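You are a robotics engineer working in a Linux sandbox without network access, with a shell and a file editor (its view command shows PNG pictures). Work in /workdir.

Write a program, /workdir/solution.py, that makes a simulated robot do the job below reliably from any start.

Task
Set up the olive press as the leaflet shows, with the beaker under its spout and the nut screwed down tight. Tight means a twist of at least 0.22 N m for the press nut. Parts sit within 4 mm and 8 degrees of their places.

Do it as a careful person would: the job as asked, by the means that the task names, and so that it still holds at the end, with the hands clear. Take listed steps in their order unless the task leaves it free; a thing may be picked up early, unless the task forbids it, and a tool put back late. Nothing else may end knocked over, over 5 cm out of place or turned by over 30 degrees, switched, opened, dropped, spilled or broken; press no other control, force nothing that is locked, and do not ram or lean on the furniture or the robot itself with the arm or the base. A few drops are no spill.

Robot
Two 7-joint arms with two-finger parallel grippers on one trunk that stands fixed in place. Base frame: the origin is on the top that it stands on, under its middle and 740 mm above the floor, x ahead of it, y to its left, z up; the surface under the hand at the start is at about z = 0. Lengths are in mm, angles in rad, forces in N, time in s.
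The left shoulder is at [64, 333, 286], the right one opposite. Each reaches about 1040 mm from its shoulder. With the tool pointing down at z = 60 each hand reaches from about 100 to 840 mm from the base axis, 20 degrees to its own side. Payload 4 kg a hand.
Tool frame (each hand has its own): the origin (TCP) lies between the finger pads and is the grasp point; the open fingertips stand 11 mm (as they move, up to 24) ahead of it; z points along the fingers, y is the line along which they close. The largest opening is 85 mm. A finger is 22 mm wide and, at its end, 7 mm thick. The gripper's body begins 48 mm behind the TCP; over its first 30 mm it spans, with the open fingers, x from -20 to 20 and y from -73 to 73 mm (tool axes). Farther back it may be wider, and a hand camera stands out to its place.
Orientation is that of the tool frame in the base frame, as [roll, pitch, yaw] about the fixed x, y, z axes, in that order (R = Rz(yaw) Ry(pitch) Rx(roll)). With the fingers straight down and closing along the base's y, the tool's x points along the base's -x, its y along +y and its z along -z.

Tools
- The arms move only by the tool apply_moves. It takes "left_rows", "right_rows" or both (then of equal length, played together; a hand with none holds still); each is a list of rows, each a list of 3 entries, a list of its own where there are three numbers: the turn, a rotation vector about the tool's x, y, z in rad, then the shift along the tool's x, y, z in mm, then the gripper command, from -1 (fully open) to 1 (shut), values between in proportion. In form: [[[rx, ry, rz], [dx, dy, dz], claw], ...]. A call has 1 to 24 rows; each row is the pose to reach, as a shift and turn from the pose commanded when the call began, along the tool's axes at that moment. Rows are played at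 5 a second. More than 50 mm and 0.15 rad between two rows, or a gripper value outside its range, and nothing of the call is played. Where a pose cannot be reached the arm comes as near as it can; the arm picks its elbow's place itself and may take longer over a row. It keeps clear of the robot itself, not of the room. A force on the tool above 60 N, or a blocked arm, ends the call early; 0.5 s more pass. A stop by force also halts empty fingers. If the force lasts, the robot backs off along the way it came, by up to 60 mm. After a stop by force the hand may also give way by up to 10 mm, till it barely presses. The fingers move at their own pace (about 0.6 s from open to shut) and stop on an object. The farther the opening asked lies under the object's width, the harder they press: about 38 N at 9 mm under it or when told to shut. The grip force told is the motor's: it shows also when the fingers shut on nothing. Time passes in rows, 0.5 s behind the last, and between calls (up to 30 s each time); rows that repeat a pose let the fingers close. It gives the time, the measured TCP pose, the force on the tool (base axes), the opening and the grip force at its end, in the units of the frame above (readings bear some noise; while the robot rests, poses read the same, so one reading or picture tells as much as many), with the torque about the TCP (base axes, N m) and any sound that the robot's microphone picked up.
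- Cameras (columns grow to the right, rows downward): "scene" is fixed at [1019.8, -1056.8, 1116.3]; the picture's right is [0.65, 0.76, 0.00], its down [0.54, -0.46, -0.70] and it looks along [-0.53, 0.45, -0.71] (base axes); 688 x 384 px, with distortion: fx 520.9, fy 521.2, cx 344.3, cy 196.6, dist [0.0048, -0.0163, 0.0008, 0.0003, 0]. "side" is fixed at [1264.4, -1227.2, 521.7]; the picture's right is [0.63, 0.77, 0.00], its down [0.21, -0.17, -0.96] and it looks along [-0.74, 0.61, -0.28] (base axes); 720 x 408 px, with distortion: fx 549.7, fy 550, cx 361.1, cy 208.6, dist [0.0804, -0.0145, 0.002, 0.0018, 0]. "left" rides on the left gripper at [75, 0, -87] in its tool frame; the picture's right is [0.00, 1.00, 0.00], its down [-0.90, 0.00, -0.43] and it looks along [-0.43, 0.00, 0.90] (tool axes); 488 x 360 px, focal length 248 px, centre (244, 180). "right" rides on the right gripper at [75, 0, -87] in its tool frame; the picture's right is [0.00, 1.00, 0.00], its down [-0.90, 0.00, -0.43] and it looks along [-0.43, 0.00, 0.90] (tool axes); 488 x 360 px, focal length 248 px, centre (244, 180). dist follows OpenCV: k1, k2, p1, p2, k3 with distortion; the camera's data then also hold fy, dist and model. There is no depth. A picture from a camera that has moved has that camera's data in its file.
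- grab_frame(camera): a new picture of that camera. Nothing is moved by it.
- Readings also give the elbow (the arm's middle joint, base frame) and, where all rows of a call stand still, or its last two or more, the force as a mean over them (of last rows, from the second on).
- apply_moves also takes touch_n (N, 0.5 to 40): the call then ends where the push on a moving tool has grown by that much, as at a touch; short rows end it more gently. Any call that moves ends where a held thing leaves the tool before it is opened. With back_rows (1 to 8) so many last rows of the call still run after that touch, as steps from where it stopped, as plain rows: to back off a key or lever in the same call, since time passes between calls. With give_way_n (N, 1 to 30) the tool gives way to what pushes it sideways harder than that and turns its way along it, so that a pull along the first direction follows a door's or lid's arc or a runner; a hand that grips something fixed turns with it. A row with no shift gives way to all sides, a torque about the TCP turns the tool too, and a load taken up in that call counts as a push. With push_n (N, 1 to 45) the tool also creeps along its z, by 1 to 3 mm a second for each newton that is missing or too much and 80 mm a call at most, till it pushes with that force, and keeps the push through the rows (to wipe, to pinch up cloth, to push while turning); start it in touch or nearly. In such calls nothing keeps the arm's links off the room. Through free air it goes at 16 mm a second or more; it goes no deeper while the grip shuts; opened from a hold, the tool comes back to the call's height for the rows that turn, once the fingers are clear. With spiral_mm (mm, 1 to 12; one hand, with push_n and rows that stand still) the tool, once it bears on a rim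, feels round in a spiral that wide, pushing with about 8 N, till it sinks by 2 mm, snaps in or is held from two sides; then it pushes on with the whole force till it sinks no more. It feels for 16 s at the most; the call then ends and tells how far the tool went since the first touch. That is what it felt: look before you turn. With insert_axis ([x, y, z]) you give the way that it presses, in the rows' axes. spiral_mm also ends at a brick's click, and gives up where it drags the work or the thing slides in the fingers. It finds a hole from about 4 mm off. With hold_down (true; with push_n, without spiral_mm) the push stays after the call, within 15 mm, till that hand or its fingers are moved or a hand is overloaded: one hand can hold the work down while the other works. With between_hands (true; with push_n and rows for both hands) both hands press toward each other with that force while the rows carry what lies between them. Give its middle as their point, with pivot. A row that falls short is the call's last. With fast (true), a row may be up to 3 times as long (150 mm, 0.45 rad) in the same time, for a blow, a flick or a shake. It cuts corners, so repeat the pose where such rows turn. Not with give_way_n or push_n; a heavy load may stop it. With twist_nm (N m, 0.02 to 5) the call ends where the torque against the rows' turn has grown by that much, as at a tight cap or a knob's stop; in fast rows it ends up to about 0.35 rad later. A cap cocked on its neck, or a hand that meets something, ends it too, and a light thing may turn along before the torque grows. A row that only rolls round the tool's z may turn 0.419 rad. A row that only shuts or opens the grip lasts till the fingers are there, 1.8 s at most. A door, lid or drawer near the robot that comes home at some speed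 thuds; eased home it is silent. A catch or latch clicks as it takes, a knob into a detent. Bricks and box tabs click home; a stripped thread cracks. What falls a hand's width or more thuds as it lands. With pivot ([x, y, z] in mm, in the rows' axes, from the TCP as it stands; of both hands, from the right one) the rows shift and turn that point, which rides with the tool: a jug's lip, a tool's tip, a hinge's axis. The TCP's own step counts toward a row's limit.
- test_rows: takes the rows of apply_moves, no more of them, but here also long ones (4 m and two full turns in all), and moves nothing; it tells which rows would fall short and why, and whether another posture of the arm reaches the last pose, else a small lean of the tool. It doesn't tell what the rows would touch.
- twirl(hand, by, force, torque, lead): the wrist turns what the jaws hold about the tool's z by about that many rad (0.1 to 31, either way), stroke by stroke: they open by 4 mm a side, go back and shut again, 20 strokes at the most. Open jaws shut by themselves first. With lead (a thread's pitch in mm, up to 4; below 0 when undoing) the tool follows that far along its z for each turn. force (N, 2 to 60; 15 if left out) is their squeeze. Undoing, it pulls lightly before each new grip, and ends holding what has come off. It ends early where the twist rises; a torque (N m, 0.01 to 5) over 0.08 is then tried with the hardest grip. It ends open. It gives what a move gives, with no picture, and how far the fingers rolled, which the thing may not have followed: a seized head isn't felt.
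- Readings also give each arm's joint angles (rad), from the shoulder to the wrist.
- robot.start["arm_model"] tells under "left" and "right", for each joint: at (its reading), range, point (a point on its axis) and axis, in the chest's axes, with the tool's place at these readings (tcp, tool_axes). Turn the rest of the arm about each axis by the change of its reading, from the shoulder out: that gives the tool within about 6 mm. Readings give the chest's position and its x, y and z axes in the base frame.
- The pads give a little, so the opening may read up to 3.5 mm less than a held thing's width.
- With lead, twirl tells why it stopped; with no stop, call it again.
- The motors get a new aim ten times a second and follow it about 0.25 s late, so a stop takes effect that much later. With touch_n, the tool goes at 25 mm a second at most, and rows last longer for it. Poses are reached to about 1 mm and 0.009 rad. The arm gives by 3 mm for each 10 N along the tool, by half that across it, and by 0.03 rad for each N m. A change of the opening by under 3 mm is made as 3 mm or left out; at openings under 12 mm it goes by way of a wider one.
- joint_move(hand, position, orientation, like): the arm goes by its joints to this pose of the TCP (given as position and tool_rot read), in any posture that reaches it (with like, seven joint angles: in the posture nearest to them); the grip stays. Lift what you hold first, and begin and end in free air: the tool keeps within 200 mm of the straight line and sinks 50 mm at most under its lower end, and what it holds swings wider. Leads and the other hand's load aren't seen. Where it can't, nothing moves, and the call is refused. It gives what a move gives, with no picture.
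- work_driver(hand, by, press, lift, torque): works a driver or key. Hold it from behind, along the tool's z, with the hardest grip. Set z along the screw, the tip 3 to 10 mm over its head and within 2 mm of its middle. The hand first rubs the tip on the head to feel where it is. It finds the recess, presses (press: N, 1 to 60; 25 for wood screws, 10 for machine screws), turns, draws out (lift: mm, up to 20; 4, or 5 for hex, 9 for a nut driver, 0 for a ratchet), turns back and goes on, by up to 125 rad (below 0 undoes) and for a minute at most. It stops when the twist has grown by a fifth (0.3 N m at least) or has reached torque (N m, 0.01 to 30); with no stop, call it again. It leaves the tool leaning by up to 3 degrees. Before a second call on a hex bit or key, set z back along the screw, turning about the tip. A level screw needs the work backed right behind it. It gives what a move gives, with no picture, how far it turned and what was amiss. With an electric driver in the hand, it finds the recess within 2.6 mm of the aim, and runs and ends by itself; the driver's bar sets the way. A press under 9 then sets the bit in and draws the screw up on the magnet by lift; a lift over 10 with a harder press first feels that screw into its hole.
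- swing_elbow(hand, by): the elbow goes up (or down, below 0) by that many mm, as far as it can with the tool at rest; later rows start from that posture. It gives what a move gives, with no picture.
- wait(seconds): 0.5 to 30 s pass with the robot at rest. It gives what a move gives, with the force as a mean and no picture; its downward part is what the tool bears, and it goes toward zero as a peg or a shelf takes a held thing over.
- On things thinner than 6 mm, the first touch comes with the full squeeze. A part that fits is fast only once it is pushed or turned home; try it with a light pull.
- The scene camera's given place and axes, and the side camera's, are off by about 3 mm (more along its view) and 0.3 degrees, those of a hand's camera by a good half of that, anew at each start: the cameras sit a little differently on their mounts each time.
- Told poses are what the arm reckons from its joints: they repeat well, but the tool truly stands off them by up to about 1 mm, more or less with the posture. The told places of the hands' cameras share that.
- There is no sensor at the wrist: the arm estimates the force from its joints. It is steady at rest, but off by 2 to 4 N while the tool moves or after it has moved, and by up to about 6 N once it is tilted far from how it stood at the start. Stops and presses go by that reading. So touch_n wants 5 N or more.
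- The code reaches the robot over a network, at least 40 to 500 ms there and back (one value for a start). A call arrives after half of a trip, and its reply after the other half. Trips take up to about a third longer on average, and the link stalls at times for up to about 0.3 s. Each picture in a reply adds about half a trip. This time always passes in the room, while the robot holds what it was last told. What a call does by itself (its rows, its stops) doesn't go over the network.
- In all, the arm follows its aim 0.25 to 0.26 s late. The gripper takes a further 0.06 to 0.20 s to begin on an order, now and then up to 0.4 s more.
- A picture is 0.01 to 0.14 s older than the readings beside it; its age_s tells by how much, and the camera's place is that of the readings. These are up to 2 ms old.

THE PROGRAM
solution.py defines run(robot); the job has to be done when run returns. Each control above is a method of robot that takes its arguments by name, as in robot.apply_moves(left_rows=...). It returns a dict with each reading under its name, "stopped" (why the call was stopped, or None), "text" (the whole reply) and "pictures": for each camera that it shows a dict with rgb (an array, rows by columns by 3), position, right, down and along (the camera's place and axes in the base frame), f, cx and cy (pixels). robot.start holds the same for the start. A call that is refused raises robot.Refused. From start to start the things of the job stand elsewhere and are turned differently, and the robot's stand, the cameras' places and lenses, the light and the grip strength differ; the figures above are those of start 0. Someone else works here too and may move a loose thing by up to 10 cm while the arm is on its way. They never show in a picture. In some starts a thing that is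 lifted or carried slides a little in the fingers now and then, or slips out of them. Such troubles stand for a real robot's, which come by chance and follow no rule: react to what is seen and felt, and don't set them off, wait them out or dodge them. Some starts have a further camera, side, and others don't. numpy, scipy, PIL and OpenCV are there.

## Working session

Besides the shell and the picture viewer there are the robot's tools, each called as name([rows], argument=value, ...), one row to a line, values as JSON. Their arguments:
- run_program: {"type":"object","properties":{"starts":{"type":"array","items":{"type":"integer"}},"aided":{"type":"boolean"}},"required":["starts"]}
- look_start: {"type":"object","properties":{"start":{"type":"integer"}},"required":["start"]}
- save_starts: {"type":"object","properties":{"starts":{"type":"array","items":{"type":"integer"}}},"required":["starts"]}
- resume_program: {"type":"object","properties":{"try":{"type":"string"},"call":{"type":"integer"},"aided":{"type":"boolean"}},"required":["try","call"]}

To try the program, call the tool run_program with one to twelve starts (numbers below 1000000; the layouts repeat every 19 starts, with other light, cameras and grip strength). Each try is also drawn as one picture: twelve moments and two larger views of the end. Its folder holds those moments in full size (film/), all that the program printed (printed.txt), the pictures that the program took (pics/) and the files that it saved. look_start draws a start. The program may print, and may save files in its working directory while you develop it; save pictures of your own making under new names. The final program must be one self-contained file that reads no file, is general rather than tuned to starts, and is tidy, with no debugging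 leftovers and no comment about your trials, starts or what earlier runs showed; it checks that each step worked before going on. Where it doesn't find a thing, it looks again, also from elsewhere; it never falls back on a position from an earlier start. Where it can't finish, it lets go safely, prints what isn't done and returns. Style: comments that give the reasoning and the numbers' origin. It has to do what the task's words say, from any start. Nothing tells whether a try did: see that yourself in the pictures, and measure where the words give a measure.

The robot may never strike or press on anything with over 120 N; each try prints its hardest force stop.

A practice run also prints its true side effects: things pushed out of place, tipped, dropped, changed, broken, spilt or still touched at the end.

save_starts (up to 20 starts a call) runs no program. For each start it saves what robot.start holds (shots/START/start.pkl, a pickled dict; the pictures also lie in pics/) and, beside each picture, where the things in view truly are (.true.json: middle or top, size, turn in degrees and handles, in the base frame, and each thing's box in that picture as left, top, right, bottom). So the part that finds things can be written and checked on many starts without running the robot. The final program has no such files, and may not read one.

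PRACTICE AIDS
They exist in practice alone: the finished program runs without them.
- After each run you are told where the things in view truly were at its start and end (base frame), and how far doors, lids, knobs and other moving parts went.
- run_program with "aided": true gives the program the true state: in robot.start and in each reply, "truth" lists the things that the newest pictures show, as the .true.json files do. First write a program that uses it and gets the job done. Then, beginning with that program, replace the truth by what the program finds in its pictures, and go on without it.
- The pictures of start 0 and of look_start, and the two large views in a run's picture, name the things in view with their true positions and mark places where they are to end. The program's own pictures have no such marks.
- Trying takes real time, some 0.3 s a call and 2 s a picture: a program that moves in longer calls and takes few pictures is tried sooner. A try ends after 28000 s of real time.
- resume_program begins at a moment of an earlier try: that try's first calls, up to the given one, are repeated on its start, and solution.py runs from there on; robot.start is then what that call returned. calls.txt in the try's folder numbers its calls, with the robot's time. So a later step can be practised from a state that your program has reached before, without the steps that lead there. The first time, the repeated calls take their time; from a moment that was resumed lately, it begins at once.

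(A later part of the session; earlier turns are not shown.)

```bash
cd /workdir; sed -n 1,50p src/b_vision.py; cat src/e_grasp.py
```

```text
# --------------------------------------------------------------------------------------- pictures

# Where a hand camera is meant to sit in the tool frame: it looks 25.5 degrees toward the fingers.
MOUNT = shift(75, 0, -87) @ turn('y', -25.5) @ turn('z', 90)
# How far it may sit off that: across and along its view (mm), then about these axes (rad).
MOUNT_SPREAD = np.array([1, 1, 2.5, 0.002, 0.002, 0.002])
# Edges of the open hand that stand out against any background, in the tool frame, for y > 0.
FINGER_LINES = np.array([
    [(12.38, 43.37, 5.10), (11.93, 49.73, 5.75)], [(7.41, 41.47, 7.57), (-5.92, 41.59, 7.55)],
    [(-7.43, 41.29, 5.59), (-7.19, 40.95, -25.31)], [(9.84, 53.59, -3.28), (9.99, 53.68, -22.85)],
    [(10.07, 59.18, -34.31), (10.68, 64.58, -36.94)], [(12.91, 7.52, -50.58), (13.07, 14.34, -50.65)],
    [(14.74, 49.76, -31.12), (15.09, 51.38, -32.63)]])
DIRECTIONS = 12     # edges are sorted into so many bearings


class Picture:
    def __init__(self, shot, tool, mount, opening):
        self.tool, self.eye = tool, tool @ mount
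        self.rgb, self.focus = shot['rgb'], shot['f']
        self.middle = np.array([shot['cx'], shot['cy']]) - 0.5
        self.size = np.array(self.rgb.shape[1::-1])
        # The square root evens out the contrast of edges in light and in shade.
        self.image = cv2.GaussianBlur(16 * np.sqrt(self.rgb.astype(np.float32)), (0, 0), 0.6)
        self.hand = Mesh(hand_solids(hand_boxes(opening)[:8] + [-1, 1, -0.3, 1, -1, 1])).front(inv(mount))

    def project(self, points):
        """The pixels of points given in the camera's frame."""
        return points[..., :2] / np.maximum(points[..., 2:], 1e-3) * self.focus + self.middle

    def shows(self, points, screens):
        """Which of the points lie in the picture and behind none of the triangles (camera's frame)."""
        pixels = self.project(points)
        shown = ((pixels > 3) & (pixels < self.size - 4)).all(1)
        if shown.any():
            corners = self.project(screens)
            near = (corners.max(1) > pixels[shown].min(0)) & (corners.min(1) < pixels[shown].max(0))
            shown[shown] = ~hidden(points[shown], screens[near.all(1)])
        return shown

    def mask(self, triangles):
        """The pixels that the triangles cover (camera's frame)."""
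        mask = np.zeros(self.size[::-1], np.uint8)
        for corners in self.project(triangles[(triangles[..., 2] > 5).all(1)]):
            cv2.fillConvexPoly(mask, corners.round().astype(np.int32), 1)
        return mask

    def outline(self, mesh, pose, screens):
        """Points on those edges of mesh that should show, and their directions (camera's frame)."""
        lines = mesh.contour(pose)
        lines = lines[(lines[..., 2] > 20).all(1)]
# ----------------------------------------------------------------------------------------- grasps

@dataclass(eq=False)
class Grasp:
    tool: np.ndarray    # in the part's frame
    width: float
    slack: float        # how far each finger stands off the part on the way in
    cost: float

    @property
    def opening(self):
        return self.width + 2 * self.slack

    @property
    def release(self):
        return max(self.width + 4, 14)      # the gripper does not go straight to less than 12 mm


def pinch(place, heading, lean, width, slack=7.0, cost=0.0):
    """A grasp with the ends of the pads over place, and their lowest corner at its height."""
    rise = 11 * (np.cos(np.radians(lean)) + abs(np.sin(np.radians(lean))))
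    tool = place @ shift(z=rise) @ pointing_down(heading, lean) @ shift(z=11 - tip_ahead(width))
    return Grasp(tool, width, slack, cost + abs(lean) / 60)


# A hand that stands upright beside the spindle meets it with its links, so most grasps lean.
GRASPS = {
    BEAKER: [pinch(shift(z=24), 0, lean, 56) for lean in (0, 20)],
    # The inner pad bears on its edges in the mat's hole, 15 mm from the middle, and any more lean would
    # wedge the mat out. The hand clears the spindle best if that stands 33 degrees off the pads' line.
    MAT: [pinch(turn('z', 33 * side) @ shift(36.2, 0, 4.5), 90 * side * camera, 30 * camera, 41.6, slack=6)
          for side in (-1, 1) for camera in (-1, 1)],
    # The inner finger has to stay above the mats, which end 34 mm under the rim.
    BASKET: [pinch(turn('z', STAVE * stave) @ shift(67.7, 0, 55), heading, lean, 7.5, cost=0.6 * abs(stave))
             for stave in range(-2, 3) for heading in (-90, 90) for lean in (20, 32, 45)],
    # The higher the camera, the less it sees of the staple's legs.
    STAPLE: [pinch(shift(0, y, 32), 90, lean, 34, slack=6, cost=lean / 20) for y in (-3, 0, 3) for lean in (-15, 0, 15, 30)],
    PLATE: [pinch(shift(x, 0, 15), heading, lean, 7.2) for x in (37, 41) for heading in (0, 180) for lean in (-11, 0, 11)],
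    # Off the block's middle, the inner finger finds room between the spindle and a plate's fin.
    BLOCK: [pinch(shift(x, 0, 12), 0, lean, 24, slack=6) for x in (-15.5, 15.5) for lean in (-25, 25, 38)],
    DISC: [pinch(shift(z=8), 0, 0, 32)],
    NUT: [pinch(shift(z=4), 0, 0, 34)],
}


# Where a part that has fallen over can be held: a frame with its y across the pads, and the width.
ACROSS, UPWARD = turn('z', 90), turn('x', 90)
PINCHES = {
    BEAKER: [(shift(z=24), 55)],
    MAT: [(shift(39, 0, 11.5) @ ACROSS, 36), (shift(44, 0, 11.5) @ UPWARD, 23)],
    # An end stave with its lug, the stave next to that by the rim, or from rim to foot.
    BASKET: [(turn('z', side * STAVE * stave + 90) @ shift(3 * side, -radius, z), width) for side in (-1, 1)
             for stave, radius, z, width in ((4, 77.2, 56, 26.4), (3, 67.7, 68, 7.5))] + [(shift(62, 0, 40) @ UPWARD, 80)],
    # Lying, its head is only 8 mm high, so just the corners of the pads get at it.
    STAPLE: [(shift(0, y, z) @ ACROSS, 34) for y, z in ((12.5, 38), (6, 38), (0, 33))] + [(shift(8, 0, 38), 8)],
    PLATE: [(shift(31.4, 0, 6) @ ACROSS, 59)] + [(shift(20, y, 6) @ UPWARD, 12) for y in (-42, 42)],
    BLOCK: [(shift(x, 0, 12) @ frame, 24) for x in (0, 25) for frame in (shift(), UPWARD)],
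    DISC: [(shift(z=2), 76), (shift(28, 0, 3) @ UPWARD, 6)],
    NUT: [(shift(z=z), 34) for z in (6, 16)]}


@cache
def rescues(kind):
    """Each pinch from all sides that the part itself leaves open to the hand."""
    found, aloft = [], shift(z=500)
    for (frame, width), heading, lean in itertools.product(PINCHES[kind], (0, 180), range(0, 360, 15)):
        tool = frame @ pointing_down(heading, lean) @ shift(z=11 - tip_ahead(width))
        found.append(Grasp(tool, width, min(5, (WIDEST - width) / 2), 2))
    return [grasp for grasp in found if room(aloft @ grasp.tool, grasp.opening, moved(aloft, kind.mesh.skin)) > 1]


def alike(pose, period):
    """The poses in which a part with that period looks just as it does at pose."""
    return [pose @ turn('z', angle) for angle in np.arange(0, 360, period or 15)]


def room(tool, opening, cloud):
    """The least distance from the hand to the points or the table, below 0 where they enter it."""
    boxes = hand_boxes(opening)
    points = moved(inv(tool), cloud)
    points[:, 1] = abs(points[:, 1])
    points = points[(abs(points[:, 0]) < 115) & (points[:, 1] < 90) & (points[:, 2] < 40)]
    beyond = np.maximum(boxes[:, None, ::2] - points, points - boxes[:, None, 1::2])
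    distances = norm(np.maximum(beyond, 0), axis=2) + np.minimum(beyond.max(2), 0)
    # The table's height is known far better than the place of anything on it.
    return min(distances.min(initial=20), 3 * moved(tool, merged(hand_solids(boxes))[0])[:, 2].min())


@dataclass(eq=False)
class Plan:
    arm: Arm
    thing: Thing
    grasp: Grasp
    opening: float
    spin: np.ndarray            # which of the thing's like poses the grasp counts from
    goal: np.ndarray
    merit: float
    origin: np.ndarray = None   # where the thing was taken from
    held: np.ndarray = None     # its pose in the tool frame while it is in the fingers

    @property
    def pick(self):
        return self.thing.pose @ self.spin @ self.grasp.tool

    @property
    def place(self):
        return self.goal @ self.grasp.tool

    def clear(self, tool):
        """From where the hand comes to tool: from above the part, or along its fingers if that has fallen over."""
        usual = self.grasp in GRASPS[self.thing.kind]
        return shift(*32 * self.thing.pose[:3, 2]) @ tool if usual else tool @ shift(z=-45)


def plans(scene, arms, things, goals):
    """The ways to bring one of the things to one of the goals."""
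    kind = things[0].kind
    level = kind.mesh.foot(goals[0])
    clearing = SPINDLE_TOP + 25 - level if level > 50 else LOWEST

    def near(thing, pose):
        cloud = scene.cloud(thing)
        return cloud[norm(cloud[:, :2] - pose[:2, 3], axis=1) < 380]

    def best(arm, grasp, poses, rise, merit):
        poses = [pose for pose in poses if pose[2] @ grasp.tool[:, 2] < -0.3]      # the hand comes from above
        eases = [min(arm.ease(shift(z=z) @ pose @ grasp.tool) for z in (0, rise)) for pose in poses]
        rated = [(merit(pose @ grasp.tool), np.interp(ease, [2, 12, 25], [0, 2.5, 3]), pose)
                 for pose, ease in zip(poses, eases) if ease > 2]
        # The hand's boxes are a little larger than the hand, and a loose neighbour gives way.
        return sorted([(a + b, pose) for a, b, pose in rated if a > -3], key=lambda entry: -entry[0])[:2]

    for thing in things:
        here, there, starts = near(thing, thing.pose), near(thing, goals[0]), alike(thing.pose, kind.period)
        # A makeshift grasp only serves to stand a part up. A staple cannot stand, so it goes straight in.
        makeshift = tilt(thing.pose) > 10 and (level < 5 or kind is STAPLE)
        for arm, grasp in itertools.product(arms, GRASPS[kind] + (rescues(kind) if makeshift else [])):
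            opening = grasp.opening if kind.mesh.foot(thing.pose) < 50 else grasp.release  # the press leaves no more room
            picks = best(arm, grasp, starts, LOWEST, lambda tool: np.interp(room(tool, opening, here), [-30, 3, 12], [-30, 3, 6]))
            places = picks and best(arm, grasp, goals, clearing, lambda tool: min(room(tool, grasp.release, there), 5))
            for (a, start), (b, goal) in itertools.product(picks, places):
                yield Plan(arm, thing, grasp, opening, inv(thing.pose) @ start, goal, a + b - grasp.cost)
```

```bash
cd /workdir; sed -n 1,270p src/f_job.py
```

```text
# -------------------------------------------------------------------------------------------- job

# Seen from 400 mm, these points cover the table: each with the arm that looks at it.
SURVEY = [('left', 280, 120), ('left', 380, -80), ('left', 180, -80),
          ('right', 350, -420), ('right', 380, -680), ('right', 180, -680)]
PARKED = {'left': shift(350, 330, 400) @ pointing_down(0), 'right': shift(350, -740, 400) @ pointing_down(-55)}
HAND_POINTS = Mesh(hand_solids(hand_boxes(WIDEST)[[0, 2, 4, 6, 8, 9, 10]])).skin[::25]
MAT_ASIDE = 11.0    # so far off the middle a mat leaves room for a finger beside the spindle
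NUT_SEAT = TRAY_FLOOR + 124     # the top of the thrust disc
CRANK = 36.0        # at this radius the shut fingers fit between the nut's hub and the balls of its bar
TIGHT = 0.55        # N m: still over 0.22 if the force reads 4 N high and bears on the fingers' inner edge

# The leaflet's steps in their order: the parts, and their places over the middle of the tray's floor.
# The heights add up from the parts: mats 23, plates 12, blocks 24.
STEPS = [
    ('beaker', BEAKER, [shift(BEAKER_RING, 0, BOARD_TOP - TRAY_FLOOR)]),
    ('lower mat', MAT, [shift()]),
    ('upper mat', MAT, [shift(z=23)]),
    ('basket', BASKET, [turn('z', 180), shift()]),
    ('staples', STAPLE, [shift(0, y, LUG[2] - STAPLE_DEPTH) for y in (LUG[1], -LUG[1])]),
    ('half plates', PLATE, [shift(z=46) @ turn('z', angle) for angle in (180, 0)]),
    ('lower blocks', BLOCK, [shift(0, y, 58) for y in (31, -31)]),
    ('upper blocks', BLOCK, [turn('z', 90) @ shift(0, y, 82) for y in (31, -31)]),
    ('thrust disc', DISC, [shift(z=106)]),
    ('nut', NUT, [shift(z=SPINDLE_TOP - 6.5 - TRAY_FLOOR)])]     # the spindle's tip has no thread


@dataclass(eq=False)
class Place:
    step: int
    kind: Kind
    pose: np.ndarray
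    thing: Thing = None     # what has been put there
    tries: int = 0

    @property
    def period(self):
        return 0 if self.kind is NUT else self.kind.period

    @property
    def misfit(self):
        """By how much the worst point of the thing lies off."""
        relative = inv(self.pose) @ self.thing.pose
        yaw = bearing(relative[:, 0])
        spin = round(yaw / self.period) * self.period if self.period else yaw
        points = self.kind.mesh.points
        # Heights are measured less well, and what a part lies on sees to them. With a staple it is the
        # other way round: the lugs see to its place, and its head may lean as far as they let it.
        weights = {STAPLE: (0.6, 0.6, 0.9), BEAKER: (1, 1, 0.4)}.get(self.kind, (1, 1, 0.8))
        return norm((moved(relative @ turn('z', -spin), points) - points) * weights, axis=1).max()

    @property
    def filled(self):
        """4 mm are allowed, and a measurement from three sides errs by well under 1 mm."""
        return self.thing is not None and self.misfit < (3.5 if self.tries > 2 else 3)

    def receive(self, thing):
        self.thing, thing.loose = thing, False


class Job:
    def __init__(self, robot):
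        self.robot, self.scene = robot, Scene()
        self.arms = {name: Arm(robot, name) for name in ('right', 'left')}
        self.arm = self.arms['right']   # the one at work
        self.plan = None                # the carry under way
        self.misses = Counter()         # how often an arm has failed with a grasp
        self.places = []
        self.headings = itertools.cycle((0, 35, -35))   # each survey looks past the fingers another way

    @property
    def press(self):
        return self.scene.all(PRESS)[0].pose

    # ---------------------------------------------------------------------------- getting about

    def route(self, arm, start, end, thing=None, held=None):
        """A part is carried low, so that it has not far to fall if it slips."""
        if thing is None:
            return arm.route(start, end, HAND_POINTS, self.scene.cloud()[::6], LOWEST)
        body = np.vstack([HAND_POINTS, moved(held, thing.kind.mesh.skin[::12])])
        return arm.route(start, end, body, self.scene.cloud(thing)[::6], 25)

    def park(self, arm):
        if apart(arm.pose, PARKED[arm.name])[0] > 20:
            arm.travel(self.route(arm, arm.pose, PARKED[arm.name]))

    def use(self, arm):
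        """Only one arm at a time is over the parts."""
        for other in self.arms.values():
            if other is not arm:
                self.park(other)
        self.arm = arm

    def reaches(self, arm, end, *onward):
        """Sets that arm to work, and tells whether it can get to end and along the legs after that."""
        self.use(arm)
        return arm.can_follow(self.route(arm, arm.pose, end), *onward)

    def withdraw(self):
        self.arm.go(self.route(self.arm, self.arm.pose, self.arm.pose)[:1], pace=15)
        self.arm.grip(WIDEST)

    def view(self, name, point, distance, heading=0, lean=0):
        """A list with a picture of point, empty if that arm cannot get there. heading counts from its reach."""
        arm, point = self.arms[name], np.array(point, float)
        attitude, cloud = pointing_down(bearing(point - arm.shoulder) + heading, lean), self.scene.cloud()
        poses = (viewing(point, distance + back, attitude) for back in itertools.count(0, 20))
        pose = next(pose for pose in poses if room(pose, WIDEST, cloud) > 15)
        if not self.reaches(arm, pose):
            return []
        arm.travel(self.route(arm, arm.pose, pose))
        return [arm.picture()]

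    # ---------------------------------------------------------------------------------- looking

    def prepare(self):
        """Finds the press, and learns from it and from the fingers how each camera sits."""
        for arm in self.arms.values():
            arm.grip(WIDEST)
            arm.mount = calibrate([arm.picture()])[0]
        for name, x, y in SURVEY[3:] + SURVEY[:3]:
            self.scene.discover(PRESS, self.view(name, (x, y, 0), 400))
            if not self.scene.lacks(PRESS):
                break
        else:
            raise Setback('the press was not found')
        press, = self.scene.all(PRESS)
        # Errors of the mount turn with the hand, so views from all round tell them from the press's.
        views = {'right': [(-120, 0), (0, 0), (120, 0)], 'left': [(130, -15), (0, 25), (-130, -15)]}
        for name, arm in self.arms.items():
            tray = moved(press.pose, np.array([20, 0, TRAY_FLOOR]))
            mount, seen, share = calibrate(sum((self.view(name, tray, 330, *view) for view in views[name]), []), press.pose)
            if share < SURE:
                raise Setback(f'the {name} camera did not make out the press')
            if name == 'right':
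                press.pose = shift(*seen[:2, 3]) @ turn('z', bearing(seen[:, 0]))
            arm.mount, arm.offset = mount, shift(*(press.pose - seen)[:3, 3])
            arm.pose = arm.offset @ arm.pose
        self.places = [Place(step, kind, press.pose @ shift(z=TRAY_FLOOR) @ pose)
                       for step, (_, kind, poses) in enumerate(STEPS) for pose in poses]
        pictures = []
        for _ in range(3):
            self.scene.things = [press]     # until the leaflet is known, its drawings may pass for parts
            pictures += self.survey()
            self.scene.review(pictures)
            if not any(map(self.scene.lacks, STOCK)):
                break

    def survey(self):
        """Pictures of the table, and one toward the back for the leaflet and what stands close before it."""
        heading = next(self.headings)
        pictures = sum((self.view(name, (x, y, 0), 400, heading) for name, x, y in SURVEY), [])
        return pictures + self.view('right', (100, -640, 80), 340, 75 + heading / 2, -15)

    def lacking(self):
        return [kind for kind in STOCK if kind is not LEAFLET and self.scene.lacks(kind)]

    def surround(self, point, distance):
        """Pictures of point from three sides, by the other arm too if the one at work does not get there."""
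        pictures = []
        for name in sorted(self.arms, key=lambda name: name != self.arm.name):
            if len(pictures) < 2:
                pictures += sum((self.view(name, point, distance, heading) for heading in (-100, 0, 100)), [])
        return pictures

    def hunt(self, pictures):
        """Seeks the lacking parts: upright ones in these pictures, others with a close look at what may be one."""
        self.scene.review(pictures)
        for kind in self.lacking():
            for spot in self.scene.suspects(kind, pictures)[:3] if pictures and kind is not REST else []:
                closer = self.surround(spot, 150 + 1.3 * kind.mesh.radius)
                if closer and self.scene.identify(kind, spot, closer):
                    break

    def search(self, x, y):
        """Looks for what has gone round x, y, and then all over the table."""
        self.hunt(self.surround((x, y, 30), 330))
        if self.lacking():
            self.hunt(self.survey())

    def inspect(self, place, pictures, fresh):
        """Measures the part at place, from two more sides if it seems amiss. Tells whether it is there."""
        thing, expected, spread = place.thing, place.thing.pose, [(1, 1, 0.4, 0.4, 0.4, 1), (5, 5, 2.5, 2.5, 2.5, 5)]
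        thing.pose, share = self.scene.sight(thing, pictures, spread, 0.2 if fresh else 0.5, track)
        least = SURE if thing.kind is BASKET else PROVEN    # the basket's hoops hide some of its edges
        if share is None and not fresh or share and share > least and place.misfit < 2.2:
            return True
        thing.pose = expected
        pictures = sum((self.view('right', thing.middle, 300, heading) for heading in (-60, 60)), pictures)
        thing.pose, share = self.scene.sight(thing, pictures, spread, 0.2, track)
        if not share or share < least:
            print(f'Setback: the {thing.kind.name} is not where it was put.')
            self.scene.lose(thing)
            place.thing = None
        return place.thing is not None

    # ------------------------------------------------------------------------ picking and placing

    def choose(self, things, goals):
        """The best plan that an arm can follow, if there is one."""
        options = plans(self.scene, self.arms.values(), things, goals) if goals else []
        for plan in sorted(options, key=lambda plan: 1.5 * self.misses[plan.arm, plan.grasp] - plan.merit)[:30]:
            carry = self.route(plan.arm, plan.pick, plan.place, plan.thing, inv(plan.pick) @ plan.thing.pose)
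            if self.reaches(plan.arm, plan.pick, carry):
                return plan
        return None

    def sidestep(self, thing, pose):
        """The shift that takes a thing at pose out from under the spout, which overhangs the beaker by 13 mm."""
        under = thing.kind is BEAKER and apart(pose, self.press @ shift(BEAKER_RING, 0, BOARD_TOP))[0] < 30
        return shift(*22 * under * self.press[:3, 0])

    def take(self, plan):
        arm, thing = plan.arm, plan.thing
        arm.travel(self.route(arm, arm.pose, plan.clear(plan.pick))[:-1])
        planned, space = thing.pose, room(plan.pick, plan.opening, self.scene.cloud(thing))
        self.scene.review([arm.picture()])
        if (thing not in self.scene.things or apart(thing.pose, planned)[0] > 6
                or room(plan.pick, plan.opening, self.scene.cloud(thing)) < min(space - 3, 1)):
            raise Setback(f'the {thing.kind.name} or something near it has been moved')
        self.plan, pick = plan, plan.pick
        arm.grip(plan.opening)
        ready = plan.clear(pick)
        arm.go([shift(z=arm.pose[2, 3] - ready[2, 3]) @ ready, ready, pick], pace=5, touch_n=TOUCH)
        arm.grip(0)
        if abs(arm.opening - plan.grasp.width) > 6:
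            self.scene.lose(thing)
            raise Setback(f'the fingers did not close on the {thing.kind.name}')
        plan.origin, plan.held = thing.pose @ plan.spin, inv(plan.grasp.tool)
        outside = self.sidestep(thing, plan.origin)
        arm.go([shift(z=3) @ pick, shift(z=3) @ outside @ pick, shift(z=30) @ outside @ pick], pace=6, touch_n=2 * TOUCH)

    def holding(self):
        return self.plan is not None and self.plan.held is not None and self.arm.opening > 3

    def check_load(self):
        """Measures how the part sits in the fingers. Returns the tool pose that puts it at its goal."""
        arm, plan, thing = self.arm, self.plan, self.plan.thing
        picture = arm.picture()
        if not self.holding():
            raise Setback(f'the {thing.kind.name} is not in the fingers')
        # One picture tells distance poorly, so the fit is left only the ways in which a part can move in
        # the fingers: it may sink, and it may swing between the pads by as much as it hangs beside them.
        pads = shift(*moved(arm.pose, np.array([0, 0, tip_ahead(arm.opening) - 8]))) @ turn('z', bearing(arm.pose[:, 1]))
        thing.pose = arm.pose @ plan.held
        swing = 1 + norm(thing.middle[:2] - pads[:2, 3]) / 6
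        thing.pose, share = track(thing.kind.mesh, thing.pose, [picture],
                                  [(0.4, 0.4, 0.5, 0.7, 0.7, 0.7), (0.6, 0.4, 4, swing, 0.8 * swing, 3)],
                                  self.scene.others(thing), pads)
        if share < SURE:
            raise Setback(f'the {thing.kind.name} does not sit in the fingers as it should')
        plan.held = inv(arm.pose) @ thing.pose
        tool, cloud = plan.goal @ inv(plan.held), self.scene.cloud(thing)
        if room(tool, plan.grasp.release, cloud) < min(0, room(plan.place, plan.grasp.release, cloud) - 2):
            raise Setback(f'the {thing.kind.name} has slid too far for the hand to get in with it')
        return tool

    def set_down(self):
        """Brings the part to its goal, with a look at it first, one high above that and one just before it lands."""
        arm, plan, thing = self.arm, self.plan, self.plan.thing
        self.check_load()
        outside = self.sidestep(thing, plan.goal)
        arm.travel(self.route(arm, arm.pose, outside @ plan.goal @ inv(plan.held), thing, plan.held)[:-1], pace=30)
        # If it catches, it is tried to either side along the pads, where its place is the least sure.
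        for aside in 0, 2.5, -2.5:
            aside = shift(*aside * np.cross(arm.pose[:3, 1], [0, 0, 1]))
            tool = aside @ self.check_load()
            if arm.move([shift(z=arm.pose[2, 3] - tool[2, 3]) @ outside @ tool, shift(z=4) @ outside @ tool, shift(z=4) @ tool],
```

```bash
cd /workdir; sed -n 270,530p src/f_job.py
```

```text
            if arm.move([shift(z=arm.pose[2, 3] - tool[2, 3]) @ outside @ tool, shift(z=4) @ outside @ tool, shift(z=4) @ tool],
                        pace=4, touch_n=TOUCH):
                tool = aside @ self.check_load()
                arm.move([shift(z=0.5) @ tool], pace=1, touch_n=TOUCH)      # no push: under it the mats may skid
            if arm.pose[2, 3] < tool[2, 3] + 3.5 or not self.holding():
                return
            arm.go([shift(z=8) @ arm.pose], pace=4)
        raise Setback(f'the {thing.kind.name} catches on something')

    def let_go(self, pose):
        """Leaves the part, which is taken to lie at pose."""
        arm, plan = self.arm, self.plan
        arm.grip(max(plan.grasp.release, arm.opening + 4))
        plan.thing.pose, self.plan = pose, None
        arm.go([plan.clear(arm.pose)], pace=5)
        self.withdraw()

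    def put_aside(self, pose):
        """Lowers the part till it touches down at about pose, and leaves it there."""
        arm, plan, thing = self.arm, self.plan, self.plan.thing
        tool = pose @ inv(plan.held)
        if min(room(tool, plan.grasp.release, self.scene.cloud(thing)), arm.ease(tool)) < 0:
            tool = pose @ plan.grasp.tool   # it has slid too far in the fingers to make up for that
        outside = self.sidestep(thing, arm.pose @ plan.held)
        arm.move([outside @ arm.pose], pace=4, touch_n=TOUCH)
        arm.travel(self.route(arm, arm.pose, tool, thing, plan.held)[:-1], pace=30)
        arm.move([shift(z=-3) @ tool], pace=3, touch_n=TOUCH)
        self.let_go(pose)

    def centre_mat(self, place):
        """Pushes the mat home with the edges of both fingers, which leave it no way to roll off.

        Tells whether a hand could get behind it.
        """
        mat, gap = place.thing, 24
        way = (mat.pose - place.pose)[:3, 3]
        aside = shift(*place.pose[:3, 3]) @ turn('z', bearing(way))
        # The arm gives by 1 mm. At this height a leaning finger stays above the rim of the tray.
        rim = aside @ shift(np.sqrt(57 ** 2 - (gap / 2) ** 2) - 1, 0, 16)
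        back = shift(*aside[:3, 0] * (norm(way[:2]) + 5))
        options = [rim @ pointing_down(heading, lean) @ shift(11 if heading == 0 else -11, 0, -tip_ahead(gap))
                   for heading, lean in ((0, 0), (0, -15), (180, 15), (180, 30))]
        cloud = self.scene.cloud(mat)

        def merit(option):
            arm, tool = option
            return min(room(tool, gap, cloud), room(back @ tool, gap, cloud), 4) + min(arm.ease(tool), 15) / 3 + (arm is self.arm)

        for arm, end in sorted(itertools.product(self.arms.values(), options), key=merit, reverse=True):
            start = back @ end
            if self.reaches(arm, start, [end]):
                break
        else:
            return False
        arm.travel(self.route(arm, arm.pose, start)[:-1])
        arm.grip(gap)
        arm.go([shift(z=25) @ start], pace=15)
        arm.go([start], pace=4, touch_n=TOUCH)
        arm.move([end], pace=1.5, touch_n=12)
        arm.go([start, shift(z=30) @ start], pace=6)
        mat.pose = place.pose
        self.withdraw()
        return True

    # ------------------------------------------------------------------------------------ steps

    def goals(self, place):
        """The poses at which a part for that place may be let go."""
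        pose = place.pose
        if place.kind is STAPLE:    # its legs have under 2 mm of play in the lugs, so it goes where they are
            lugs = np.vstack([moved(half.pose, np.array([LUG, LUG * np.array([1, -1, 1])])) for half in self.scene.all(BASKET)])
            one, other = lugs[np.argsort(norm(lugs - pose[:3, 3], axis=1))[:2]]
            pose = shift(*(one + other)[:2] / 2, pose[2, 3]) @ turn('z', bearing(one - other))
        goals = alike(pose, place.period)
        if place.kind is MAT:       # it must clear the tray's two ribs, and leave the hand room behind it for the push
            away = pose[:3, 3] - self.arms['right'].shoulder
            return [goal @ shift(MAT_ASIDE) for goal in goals if abs(goal[:, 0] @ pose[:, 1]) < 0.3 and goal[:3, 0] @ away > 0]
        if place.kind is NUT:       # the wrist has to have the first turn of it in hand
            return [goal for goal in goals if all(arm.posture(goal @ GRASPS[NUT][0].tool)[2] > 0 for arm in self.arms.values())]
        return goals

    def free_spot(self, thing):
        """Poses all round on a bare spot of the table, toward the press, as there either arm can get at it."""
        spots = np.mgrid[240:420:20, -720:240:20].reshape(2, -1).T
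        space = cdist(spots, self.scene.cloud(thing)[::6, :2]).min(1)
        halfway = (thing.pose + self.press)[:2, 3] / 2
        wanted = thing.kind.mesh.radius + 50
        return alike(shift(*spots[np.argmax(np.minimum(space, wanted) - norm(spots - halfway, axis=1) / 12)]), 30)

    def relocate(self, thing, goals):
        """Makes a part ready for the goals: stands it up on a bare spot, or else just moves it there."""
        kind, spot = thing.kind, self.free_spot(thing)
        rest = UPWARD if kind is STAPLE else shift()    # a staple is laid flat

        def laid(*attitudes):
            centred = [shift(*-moved(attitude, kind.mesh.middle)) @ attitude for attitude in attitudes]
            return [goal @ shift(z=-kind.mesh.foot(pose)) @ pose for goal in spot for pose in centred]

        aims = [[pose for pose in laid(rest) if any(plans(self.scene, self.arms.values(), [Thing(kind, pose)], goals))]]
        # The hand turns a part by some 120 degrees at most. Let go on its edge, it topples the rest of the way.
        for angle in range(15, 31 if kind in (BEAKER, BASKET, BLOCK) else 76, 15):
            aims.append(laid(*(turn('y', angle) @ turn('z', spin) @ rest for spin in (0, 90, 180, 270))))
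        plan = next(filter(None, (self.choose([thing], aim) for aim in aims + [laid(thing.pose)])), None)
        if not plan:
            self.scene.lose(thing)      # perhaps it does not lie as it seemed to
            raise Setback(f'no arm can move the {kind.name}')
        self.take(plan)
        self.put_aside(plan.goal)
        self.scene.lose(thing)
        self.search(*spot[0][:2, 3])

    def fill(self, place):
        """Brings a part to the place, or sets right the one that lies there."""
        if place.thing and place.kind is MAT and self.centre_mat(place):
            return
        things = [place.thing] if place.thing else [thing for thing in self.scene.all(place.kind) if thing.loose]
        if not things:
            raise Setback(f'no {place.kind.name} is in sight')
        # The highest goes first, as it may lie on another.
        tops = {thing: moved(thing.pose, thing.kind.mesh.points)[:, 2].max() for thing in things}
        things = [thing for thing in things if tops[thing] > max(tops.values()) - 4]
        goals = self.goals(place)
        plan = self.choose(things, goals)
        if not plan:
            self.relocate(things[0], goals)
            return
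        self.take(plan)
        self.set_down()
        place.receive(plan.thing)
        pose = plan.goal
        if place.kind is NUT and self.holding():    # a part of a turn under a light push starts it on the thread
            self.arm.move([self.arm.pose @ turn('z', angle) for angle in (75, 150)], push_n=6)
            pose = shift(*pose[:3, 3]) @ turn('z', bearing((self.arm.pose @ plan.held)[:, 0]))
        self.let_go(pose)

    def free_hand(self, place=None):
        """Leaves the hand open and above the parts, whatever it was at. Tells whether a part has fallen."""
        plan = self.plan
        fell = plan is not None and plan.held is not None and not self.holding()
        if self.holding():
            self.misses[plan.arm, plan.grasp] += 1
            self.put_aside(plan.origin)
        elif fell:
            self.misses[plan.arm, plan.grasp] += 0.3    # it may have been chance
            self.arm.grip(plan.grasp.release)           # in case it still hangs on a finger
            last = self.arm.pose @ plan.held
            if place and norm((last - place.pose)[:2, 3]) < 20:     # it may well have dropped into its place
                place.receive(plan.thing)
                plan.thing.pose = shift(*last[:2, 3], place.pose[2, 3]) @ turn('z', bearing(last[:, 0]))
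            else:
                self.scene.lose(plan.thing)
        elif plan:
            self.misses[plan.arm, plan.grasp] += 1
            self.arm.grip(max(plan.opening, self.arm.opening + 4))
            self.arm.move([plan.clear(self.arm.pose)], pace=5)
        self.plan = None
        self.withdraw()
        return fell

    def take_stock(self, place, amiss):
        """Sees what has come of a try at the place, and looks for whatever has gone astray."""
        fell = amiss and self.free_hand(place)
        for other in self.places:
            if other.thing not in self.scene.things:
                other.thing = None
        pictures = [self.arm.picture()]
        top = max((other.step for other in self.places if other.thing), default=0)
        for other in self.places:
            # A part that falls may knock the beaker or what lies uppermost in the press.
            if other.thing and (other.step == place.step or fell and other.step in (0, top)):
                amiss |= not self.inspect(other, pictures, other is place or fell)
        if amiss:
            self.search(*pictures[0].tool[:2, 3])

    def attempt(self, action, *arguments):
        """Tells whether the action went through."""
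        try:
            action(*arguments)
        except (Setback, self.robot.Refused) as setback:
            print(f'Setback: {setback}.')
            return False
        return True

    def assemble(self):
        """Works at the first place that is not seen to be filled, until there is none."""
        while place := next((place for place in self.places if not place.filled), None):
            if place.tries == 12:
                raise Setback(f'the {place.kind.name} could not be brought to its place')
            place.tries += 1
            amiss = not self.attempt(self.fill, place)
            if not (self.attempt(self.take_stock, place, amiss) or self.attempt(self.take_stock, place, True)):
                raise Setback('the hand cannot get clear')

    def tighten(self, nut):
        """Winds the nut down by its bar with the shut fingers, until it bears a twist of TIGHT."""
        arm, spindle = self.arms['right'], shift(*self.press[:2, 3], NUT_SEAT + 4 + tip_ahead(0))
        attitude = pointing_down(bearing(spindle[:3, 3] - arm.shoulder))

        def at(angle):
            return spindle @ turn('z', angle) @ shift(CRANK) @ turn('z', -angle) @ attitude

        angle = bearing(nut.pose[:, 0]) + 90
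        if not self.reaches(arm, at(angle), [at(angle - step) for step in range(30, 720, 30)]):
            raise Setback('the arm cannot go round the spindle')
        arm.travel(self.route(arm, arm.pose, at(angle))[:-1])
        arm.grip(0)
        arm.go([at(angle)], pace=4, touch_n=TOUCH)
        unloaded, twist = arm.force, 0
        for _ in range(4):
            # The thread's lead is 2 mm, so the 11 mm down to the disc take under six turns.
            if arm.move([at(angle - step) for step in np.arange(7.5, 7 * 360, 7.5)], pace=10, touch_n=12):
                break
            # A stop may be a false alarm. The arm gives 1 mm to 2 N, so a firm nut answers this with 25 N.
            angle = bearing((arm.pose - spindle)[:, 3])
            arm.move([at(angle - 12), at(angle - 24)], pace=2)
            arm.read(self.robot.wait(seconds=1))
            twist = np.cross((arm.pose - spindle)[:3, 3], arm.force - unloaded)[2] / 1000
            angle = bearing((arm.pose - spindle)[:, 3])
            if twist > TIGHT:
                break
        arm.move([at(angle + 20), at(angle + 40)], pace=6)
        self.withdraw()
        # The fingers' edge met the bar some 25 degrees ahead of their middle.
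        nut.pose = shift(*spindle[:2, 3], NUT_SEAT) @ turn('z', angle - 25)
        pictures = self.view('right', nut.middle, 200)
        nut.pose, share = self.scene.sight(nut, pictures, [(0.5, 0.5, 0.5, 0.5, 0.5, 4), (0.5, 0.5, 5, 1, 1, 12)], 0.2, track)
        if twist < TIGHT or not share or share < SURE or nut.pose[2, 3] > NUT_SEAT + 3:
            raise Setback('the nut did not come down tight on the disc')

    def finish(self):
        self.free_hand()
        for arm in self.arms.values():
            self.park(arm)


def run(robot):
    job = Job(robot)
    try:
        job.prepare()
        job.assemble()
        job.inspect(job.places[0], [], True)    # the beaker has stood beside all that work
        job.assemble()
        job.tighten(*job.scene.all(NUT))
        print('The press is set up and its nut is tight.')
    except (Setback, robot.Refused) as setback:
        undone = [name for step, (name, _, poses) in enumerate(STEPS)
                  if sum(place.step == step and place.filled for place in job.places) < len(poses)]
        print(f'Stopped: {setback}. Not done: {", ".join(undone + ["tightening"])}.')
    try:
        job.finish()
    except (Setback, robot.Refused) as setback:
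        print(f'The arms are not parked: {setback}.')
```

```bash
cd /workdir; cat dev/hooks.py dev/x_drop.py dev/t_plan.py dev/h.py dev/t_sv.py; cat mk.py
```

```text
# ---- development hooks
import pickle,time,traceback,sys as _sys
np.set_printoptions(suppress=True,precision=1,linewidth=200)
_log=open('log.txt','w');_jl=open('joints.txt','w');_n=[0];CALLS=[0];CLOCK=[0]
def log(*a): _print('[%d %.0fs]'%(CALLS[0],CLOCK[0]),*a,file=_log,flush=True)
_print=print
def print(*a): log('PRINT',*a);_print(*a)
def P6(T): u=unscrew(T);return np.r_[u[:3],np.degrees(u[3:])]
class Spy:
    def __init__(s,r): s.r=r;s.start=r.start;s.Refused=r.Refused
    def __getattr__(s,n):
        def f(**k):
            CALLS[0]+=1
            try: out=getattr(s.r,n)(**k)
            except s.r.Refused as e: log('REFUSED',n,str(e)[:200]);raise
            CLOCK[0]=out.get('clock',CLOCK[0])
            if n=='test_rows' and 'fall short' in out['text']: log('  test:',out['text'][:260].replace('\n',' '))
            if n in('apply_moves','wait','swing_elbow','joint_move'):
                a='left' if 'left_rows' in k or k.get('hand')=='left' else 'right'
                _print(CALLS[0],n[:5],a[0],'%.1f'%CLOCK[0],np.round(out[a+'_position']).astype(int),np.round(np.degrees(out[a+'_joint angles'])).astype(int),np.round(out[a+'_elbow']).astype(int),file=_jl,flush=True)
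                g={x:y for x,y in k.items() if not x.endswith('_rows')}
                snd=[l for l in out['text'].split('\n') if 'sound' in l.lower() or 'heard' in l.lower()]
                if out['stopped'] or snd or VERBOSE or out[a+'_elbow'][0]<-110 or out[a+'_joint angles'][5]<0:
                    log('   ',a[0],len(k.get(a+'_rows',[])),g or '',np.array(out[a+'_position']),'F',np.array(out[a+'_wrist_force']),'el',np.round(out[a+'_elbow']),'w',out[a+'_gripper_width'],out[a+'_grip_force'],(out['stopped'] or '')[:70],*snd)
            return out
        return f
VERBOSE=False
def overlay(p,items,name):
    im=cv2.resize(p.rgb[:,:,::-1],None,fx=2,fy=2,interpolation=cv2.INTER_CUBIC);im=((im/255.)**.75*255).astype(np.uint8).copy()
    for mesh,T,others in items:
        e=inv(p.eye);pts,_=p.outline(mesh,e@T,[m.front(e@w) for m,w in others])
        for u,v in p.project(pts)[::2]: cv2.circle(im,(int((2*u+.5)*16),int((2*v+.5)*16)),12,(0,255,0),-1,cv2.LINE_AA,4)
    cv2.imwrite('o%03d_%s.jpg'%(CALLS[0],name.replace(' ','_')),im)
_pic=Arm.picture;LAST=[None]
def _picture(s):
    p=LAST[0]=_pic(s);pickle.dump(dict(tool=p.tool,mount=s.mount,opening=s.opening,f=p.focus,c=p.middle+.5,png=cv2.imencode('.png',p.rgb)[1]),open('p%03d.pkl'%CALLS[0],'wb'));return p
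Arm.picture=_picture
_match=match
FITS=[]
def match(*a,**k): r=_match(*a,**k);FITS.append(r[1]);return r
def hook(cls,name,after):
    f=getattr(cls,name)
    def g(s,*a,**k):
        r=None
        try: r=f(s,*a,**k);return r
        finally:
            try: after(s,r,*a,**k)
            except Exception: log('HOOK',traceback.format_exc())
    setattr(cls,name,g)
def _ch(j,p,*a):
    if p is None: return
    c=j.scene.cloud(p.thing);log('plan',p.thing.kind.name,'' if p.thing.kind in GRASPS else 'FALLEN%d w%d tilt%d'%(kn(p.thing.kind),p.grasp.width,np.degrees(np.arccos(np.clip((p.goal@p.thing.kind.rest)[2,2],-1,1)))),'' if p.goal[2,3]>50 else 'to %s'%p.goal[:2,3].round(),p.arm.name,'at',p.thing.pose[:3,3],'lean',round(np.degrees(np.arcsin(p.grasp.tool[2,0]))),'room %.1f/%.1f ease %d/%d'%(room(p.pick,p.opening,c),room(p.place,p.grasp.release,c),p.arm.ease(p.pick),p.arm.ease(p.place)))
hook(Job,'choose',_ch)
def shares(): return np.round(100*np.array(FITS[-5:])).astype(int)
def _cl(j,r,*a,**k):
    p=j.plan
    log('  held',P6(p.held@p.grasp.tool),'share',shares(),'w',p.arm.opening);overlay(LAST[0],[(p.thing.kind.mesh,p.thing.pose,j.scene.others(p.thing))],'held')
hook(Job,'check_load',_cl)
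def _in(j,r,pl,pics,fresh):
    t=pl.thing
    if t is None: log('  inspect LOST',shares());overlay(LAST[0],[],'insp');return
    log('  inspect',t.kind.name,'fresh' if fresh else 'other',P6(inv(j.press)@t.pose),'misfit %.1f'%pl.misfit,'share',shares(),'' if pics and LAST[0] is pics[0] else 'SECOND LOOK');overlay(LAST[0],[(t.kind.mesh,t.pose,j.scene.others(t))],'insp')
hook(Job,'inspect',_in)
_rev=Scene.review
def _review(s,P,*a,**k):
    b={t:t.pose for t in s.things};_rev(s,P,*a,**k)
    d=dict(gone=[(t.kind.name,b[t][:2,3].round().tolist()) for t in b if t not in s.things],new=[(kn(t.kind),t.pose[:3,3].round().tolist()) for t in s.things if t not in b],moved=[(t.kind.name,round(float(apart(t.pose,b[t])[0]),1)) for t in s.things if t in b and apart(t.pose,b[t])[0]>2.5],lacks=[k.name for k in STOCK if s.lacks(k)])
    if len(d['new'])>8: d['new']=len(d['new'])
    if any(d.values()): log('  review',len(P),{k:v for k,v in d.items() if v})
    if len(P)==1: overlay(P[0],[(t.kind.mesh,t.pose,s.others(t)) for t in s.things],'rev')
Scene.review=_review
def save(j):
    i=_n[0];_n[0]+=1
    pickle.dump(dict(i=i,calls=CALLS[0],things=[(kn(t.kind),t.pose,t.loose) for t in j.scene.things],dropped=[k.name for k in j.scene.dropped],places=[j.scene.things.index(p.thing) if p.thing in j.scene.things else None for p in j.places],arm=j.arm.name,arms={n:(a.mount,a.offset,a.claw) for n,a in j.arms.items()}),open('state%02d.pkl'%i,'wb'));log('STATE',i)
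def _pr(j,r): log('press',P6(j.press),[(a.offset[:3,3],P6(inv(MOUNT)@a.mount)) for a in j.arms.values()]);save(j)
hook(Job,'prepare',_pr)
hook(Job,'take_stock',lambda j,r,*a:save(j))
def _ti(j,r,nut): log('nut',P6(inv(j.press)@nut.pose),shares());overlay(LAST[0],[(nut.kind.mesh,nut.pose,[])],'nut')
hook(Job,'tighten',_ti)
_t0=Job.tighten
def _t1(j,nut):
    global VERBOSE
    VERBOSE=True
    try: _t0(j,nut)
    finally: VERBOSE=False
Job.tighten=_t1
KINDS={k.name:k for k in STOCK};KINDS.update({i:k for i,k in enumerate(FALLEN)})
def kn(k): return k.name if k.whole is k else FALLEN.index(k)
def restore(j,d):
    j.scene.things=[Thing(KINDS[n],np.array(T),l) for n,T,l in d['things']];CALLS[0]=d['calls'];_n[0]=d['i']+1;j.arm=j.arms[d.get('arm','right')]
    for n,a in j.arms.items():
        a.mount,a.offset,a.claw=d['arms'][n];a.read(j.robot.start)
    j.scene.dropped={KINDS[n] for n in d['dropped']};j.places=[Place(step,kind,j.press@shift(z=TRAY_FLOOR)@pose) for step,(_,kind,poses) in enumerate(STEPS) for pose in poses]
    for p,i in zip(j.places,d['places']): p.thing=None if i is None else j.scene.things[i]
_run=run
def run(robot):
    if 'STATE' in globals(): Job.prepare=lambda j:restore(j,STATE)
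    try: _run(Spy(robot))
    except Exception as e: log(traceback.format_exc());_print('CRASH',repr(e))
# ---- dev only: lets go of parts in mid-air to test the recovery
import random,zlib
_rng=random.Random(0);DROP_P=0.5;_dropped=Counter()
_sd=Job.set_down
def _set_down(j):
    arm,plan,thing=j.arm,j.plan,j.plan.thing
    _rng.seed(zlib.crc32(np.round(arm.pose,1).tobytes()))
    if _dropped[thing.kind.whole]<1+(thing.kind.whole is BLOCK) and _rng.random()<DROP_P:
        _dropped[thing.kind.whole]+=1
        poses=j.route(arm,arm.pose,j.sidestep(thing,plan.goal)@plan.goal@inv(plan.held),thing,plan.held)[:-1]
        k=int(len(poses)*_rng.random()**1.5)+1
        arm.travel(poses[:k],pace=30);w=arm.opening;arm.grip(min(w+14,WIDEST));arm.read(j.robot.wait(seconds=2));arm.grip(0)
        r=j.robot.wait(seconds=.5);arm.read(r)
        log('DROP',thing.kind.name,'at',(arm.pose@plan.held)[:3,3],k,'of',len(poses),'w',arm.opening)
        raise Setback('forced drop')
    _sd(j)
Job.set_down=_set_down
_TR={}
_g=Spy.__getattr__
def _ga(s,n):
    f=_g(s,n)
    def g(**k):
        out=f(**k)
        if n=='grab_frame' and 'truth' in out:
            pickle.dump(out['truth'],open('t%03d.pkl'%CALLS[0],'wb'))
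            odd=[(t['name'],t['centre'],t['yaw'],t['tilt'],t['foot_top_z']) for t in out['truth'] if 'tilt' in t and t['tilt']>3 and 'leaflet' not in t['name'] and _JOB[0].plan is None]
            for o in odd:
                if str(o) not in _TR: _TR[str(o)]=1;log('  TRUTH odd',o)
        return out
    return g
Spy.__getattr__=_ga
_JOB=[None];_ji=Job.__init__
def _init(j,r): _JOB[0]=j;_ji(j,r)
Job.__init__=_init
from lp import *
from truth import truth
import time,types
K=dict(beaker=BEAKER,mat=MAT,basket=BASKET,plate=PLATE,block=BLOCK,disc=DISC,nut=NUT,rest=REST,leaflet=LEAFLET,press=PRESS,staple=STAPLE)
def mkjob(s):
    st=pickle.load(open(f'/workdir/shots/{s}/start.pkl','rb'));j=Job(types.SimpleNamespace(start=st));sc=j.scene
    for n,T in truth(s):
        T=T@shift(98) if n=='leaflet' else T
        if not any(t.kind is K[n] and apart(t.pose,T)[0]<5 for t in sc.things): sc.things.append(Thing(K[n],T))
    sc.things.append(Thing(PRESS,shift(245,-350 if min(t.pose[1,3] for t in sc.all(BLOCK))<-165 else -300)));return j
if __name__=='__main__':
  for s in map(int,sys.argv[1:]):
    j=mkjob(s);sc=j.scene;line=[];t0=time.time()
    for name,k,poses in STEPS:
      for g in poses:
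        pc=Place(0,k,j.press@shift(z=TRAY_FLOOR)@g);th=[t for t in sc.all(k) if t.loose]
        if not th: line.append('none');continue
        pls=list(plans(sc,j.arms.values(),th,j.goals(pc)))
        if not pls: line.append("NOPLAN "+k.name+str(th[0].pose[:2,3]));th[0].pose=pc.pose;th[0].loose=False;continue
        pl=max(pls,key=lambda p:p.merit);c=sc.cloud(pl.thing);G=pl.grasp
        line.append('%s:%s n%d l%d r%.0f/%.1f e%d/%d'%(k.name[-5:],pl.arm.name[0],len(pls),round(np.degrees(np.arcsin(G.tool[2,0]))),room(pl.pick,G.opening,c),room(pl.place,G.release,c),pl.arm.ease(pl.pick),pl.arm.ease(pl.place)))
        pl.thing.pose=pc.pose;pl.thing.loose=False
    print(s,j.press[1,3],'%.0fs'%(time.time()-t0),' | '.join(line))
from lp import *
import time
K={k.name:k for k in STOCK}
CASES=pickle.load(open('/workdir/dev/cases.pkl','rb'))
def case(i):
    c=CASES[i];sc=Scene();sc.things=[Thing(K[n],T,l) for n,T,l in c['things']]
    P=[lp(c['run'],n) for n in c['ns']]
    def good(p):
        q=moved(inv(p.eye),np.array([[*c['xy'],20.]]));return p.shows(q,p.hand[:0])[0]
    return c,sc,K[c['kind']],[p for p in P if good(p)][-5:]
def cover(p,triangles):
    mask=np.zeros(p.size[::-1],np.uint8)
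    for corners in np.clip(p.project(triangles[(triangles[...,2]>5).all(1)]),-2e4,2e4).round().astype(np.int32): cv2.fillConvexPoly(mask,corners,1)
    return mask
def unexplained(sc,p):
    eye=inv(p.eye);screens=[m.front(eye@T) for m,T in sc.others()]
    busy=[p.hand,screens[0]]+[s for s,t in zip(screens[1:],sc.things) if t.kind in(LEAFLET,MAT)]
    mask=cover(p,np.vstack(busy))
    for m,T in sc.others():
        for a,b in p.project(m.contour(eye@T)[(m.contour(eye@T)[...,2]>5).all(1)]).clip(-2e4,2e4).round().astype(int) if 0 else []: pass
        u,v=p.project(p.outline(m,eye@T,[])[0]).round().astype(int).T;mask[v,u]=1
    return 1-cv2.dilate(mask,np.ones((5,5)))
if __name__=='__main__':
    ims=[]
    for i in map(int,sys.argv[1:]):
        c,sc,k,P=case(i);p=P[-1];t0=time.time();w=unexplained(sc,p);print(len(P),time.time()-t0)
        s=p.edges[0]*w;ims+=[ov(p,[],1),np.dstack([(255*s).astype(np.uint8)]*2+[(255*s+40*(1-w)).astype(np.uint8)])]
    mont(ims,4)
from lp import *
import time
K={k.name:k for k in STOCK}
for r in sys.argv[1:]:
    ns=sorted(int(f[-7:-4]) for f in glob.glob(f'{r}/p[0-9][0-9][0-9].pkl'))
    S=pickle.load(open(f'{r}/state00.pkl','rb'))
    sc=Scene();sc.things=[Thing(K[n],np.array(T),l) for n,T,l in S['things'] if n=='press']
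    P=[lp(r[5:],n) for n in ns if n<=S['calls']][-7:]
    t0=time.time();sc.review(P)
    print(r,len(sc.things),[k.name for k in STOCK if sc.lacks(k)],'worst %.1f'%max(min(norm(t.pose[:3,3]-np.array(T)[:3,3]) for n,T,l in S['things'] if n==t.kind.name) for t in sc.things),'min views',min(len(sc.showing(t,P,.6)) for t in sc.things if t.loose),'%.0fs'%(time.time()-t0))
import sys,glob
parts=sorted(glob.glob('/workdir/src/[a-z]_*.py'))
s=''.join(open(p).read() for p in parts)
for e in sys.argv[1:]: s+='\n\n'+open(e).read()
open('/workdir/solution.py','w').write(s.rstrip()+'\n')
```

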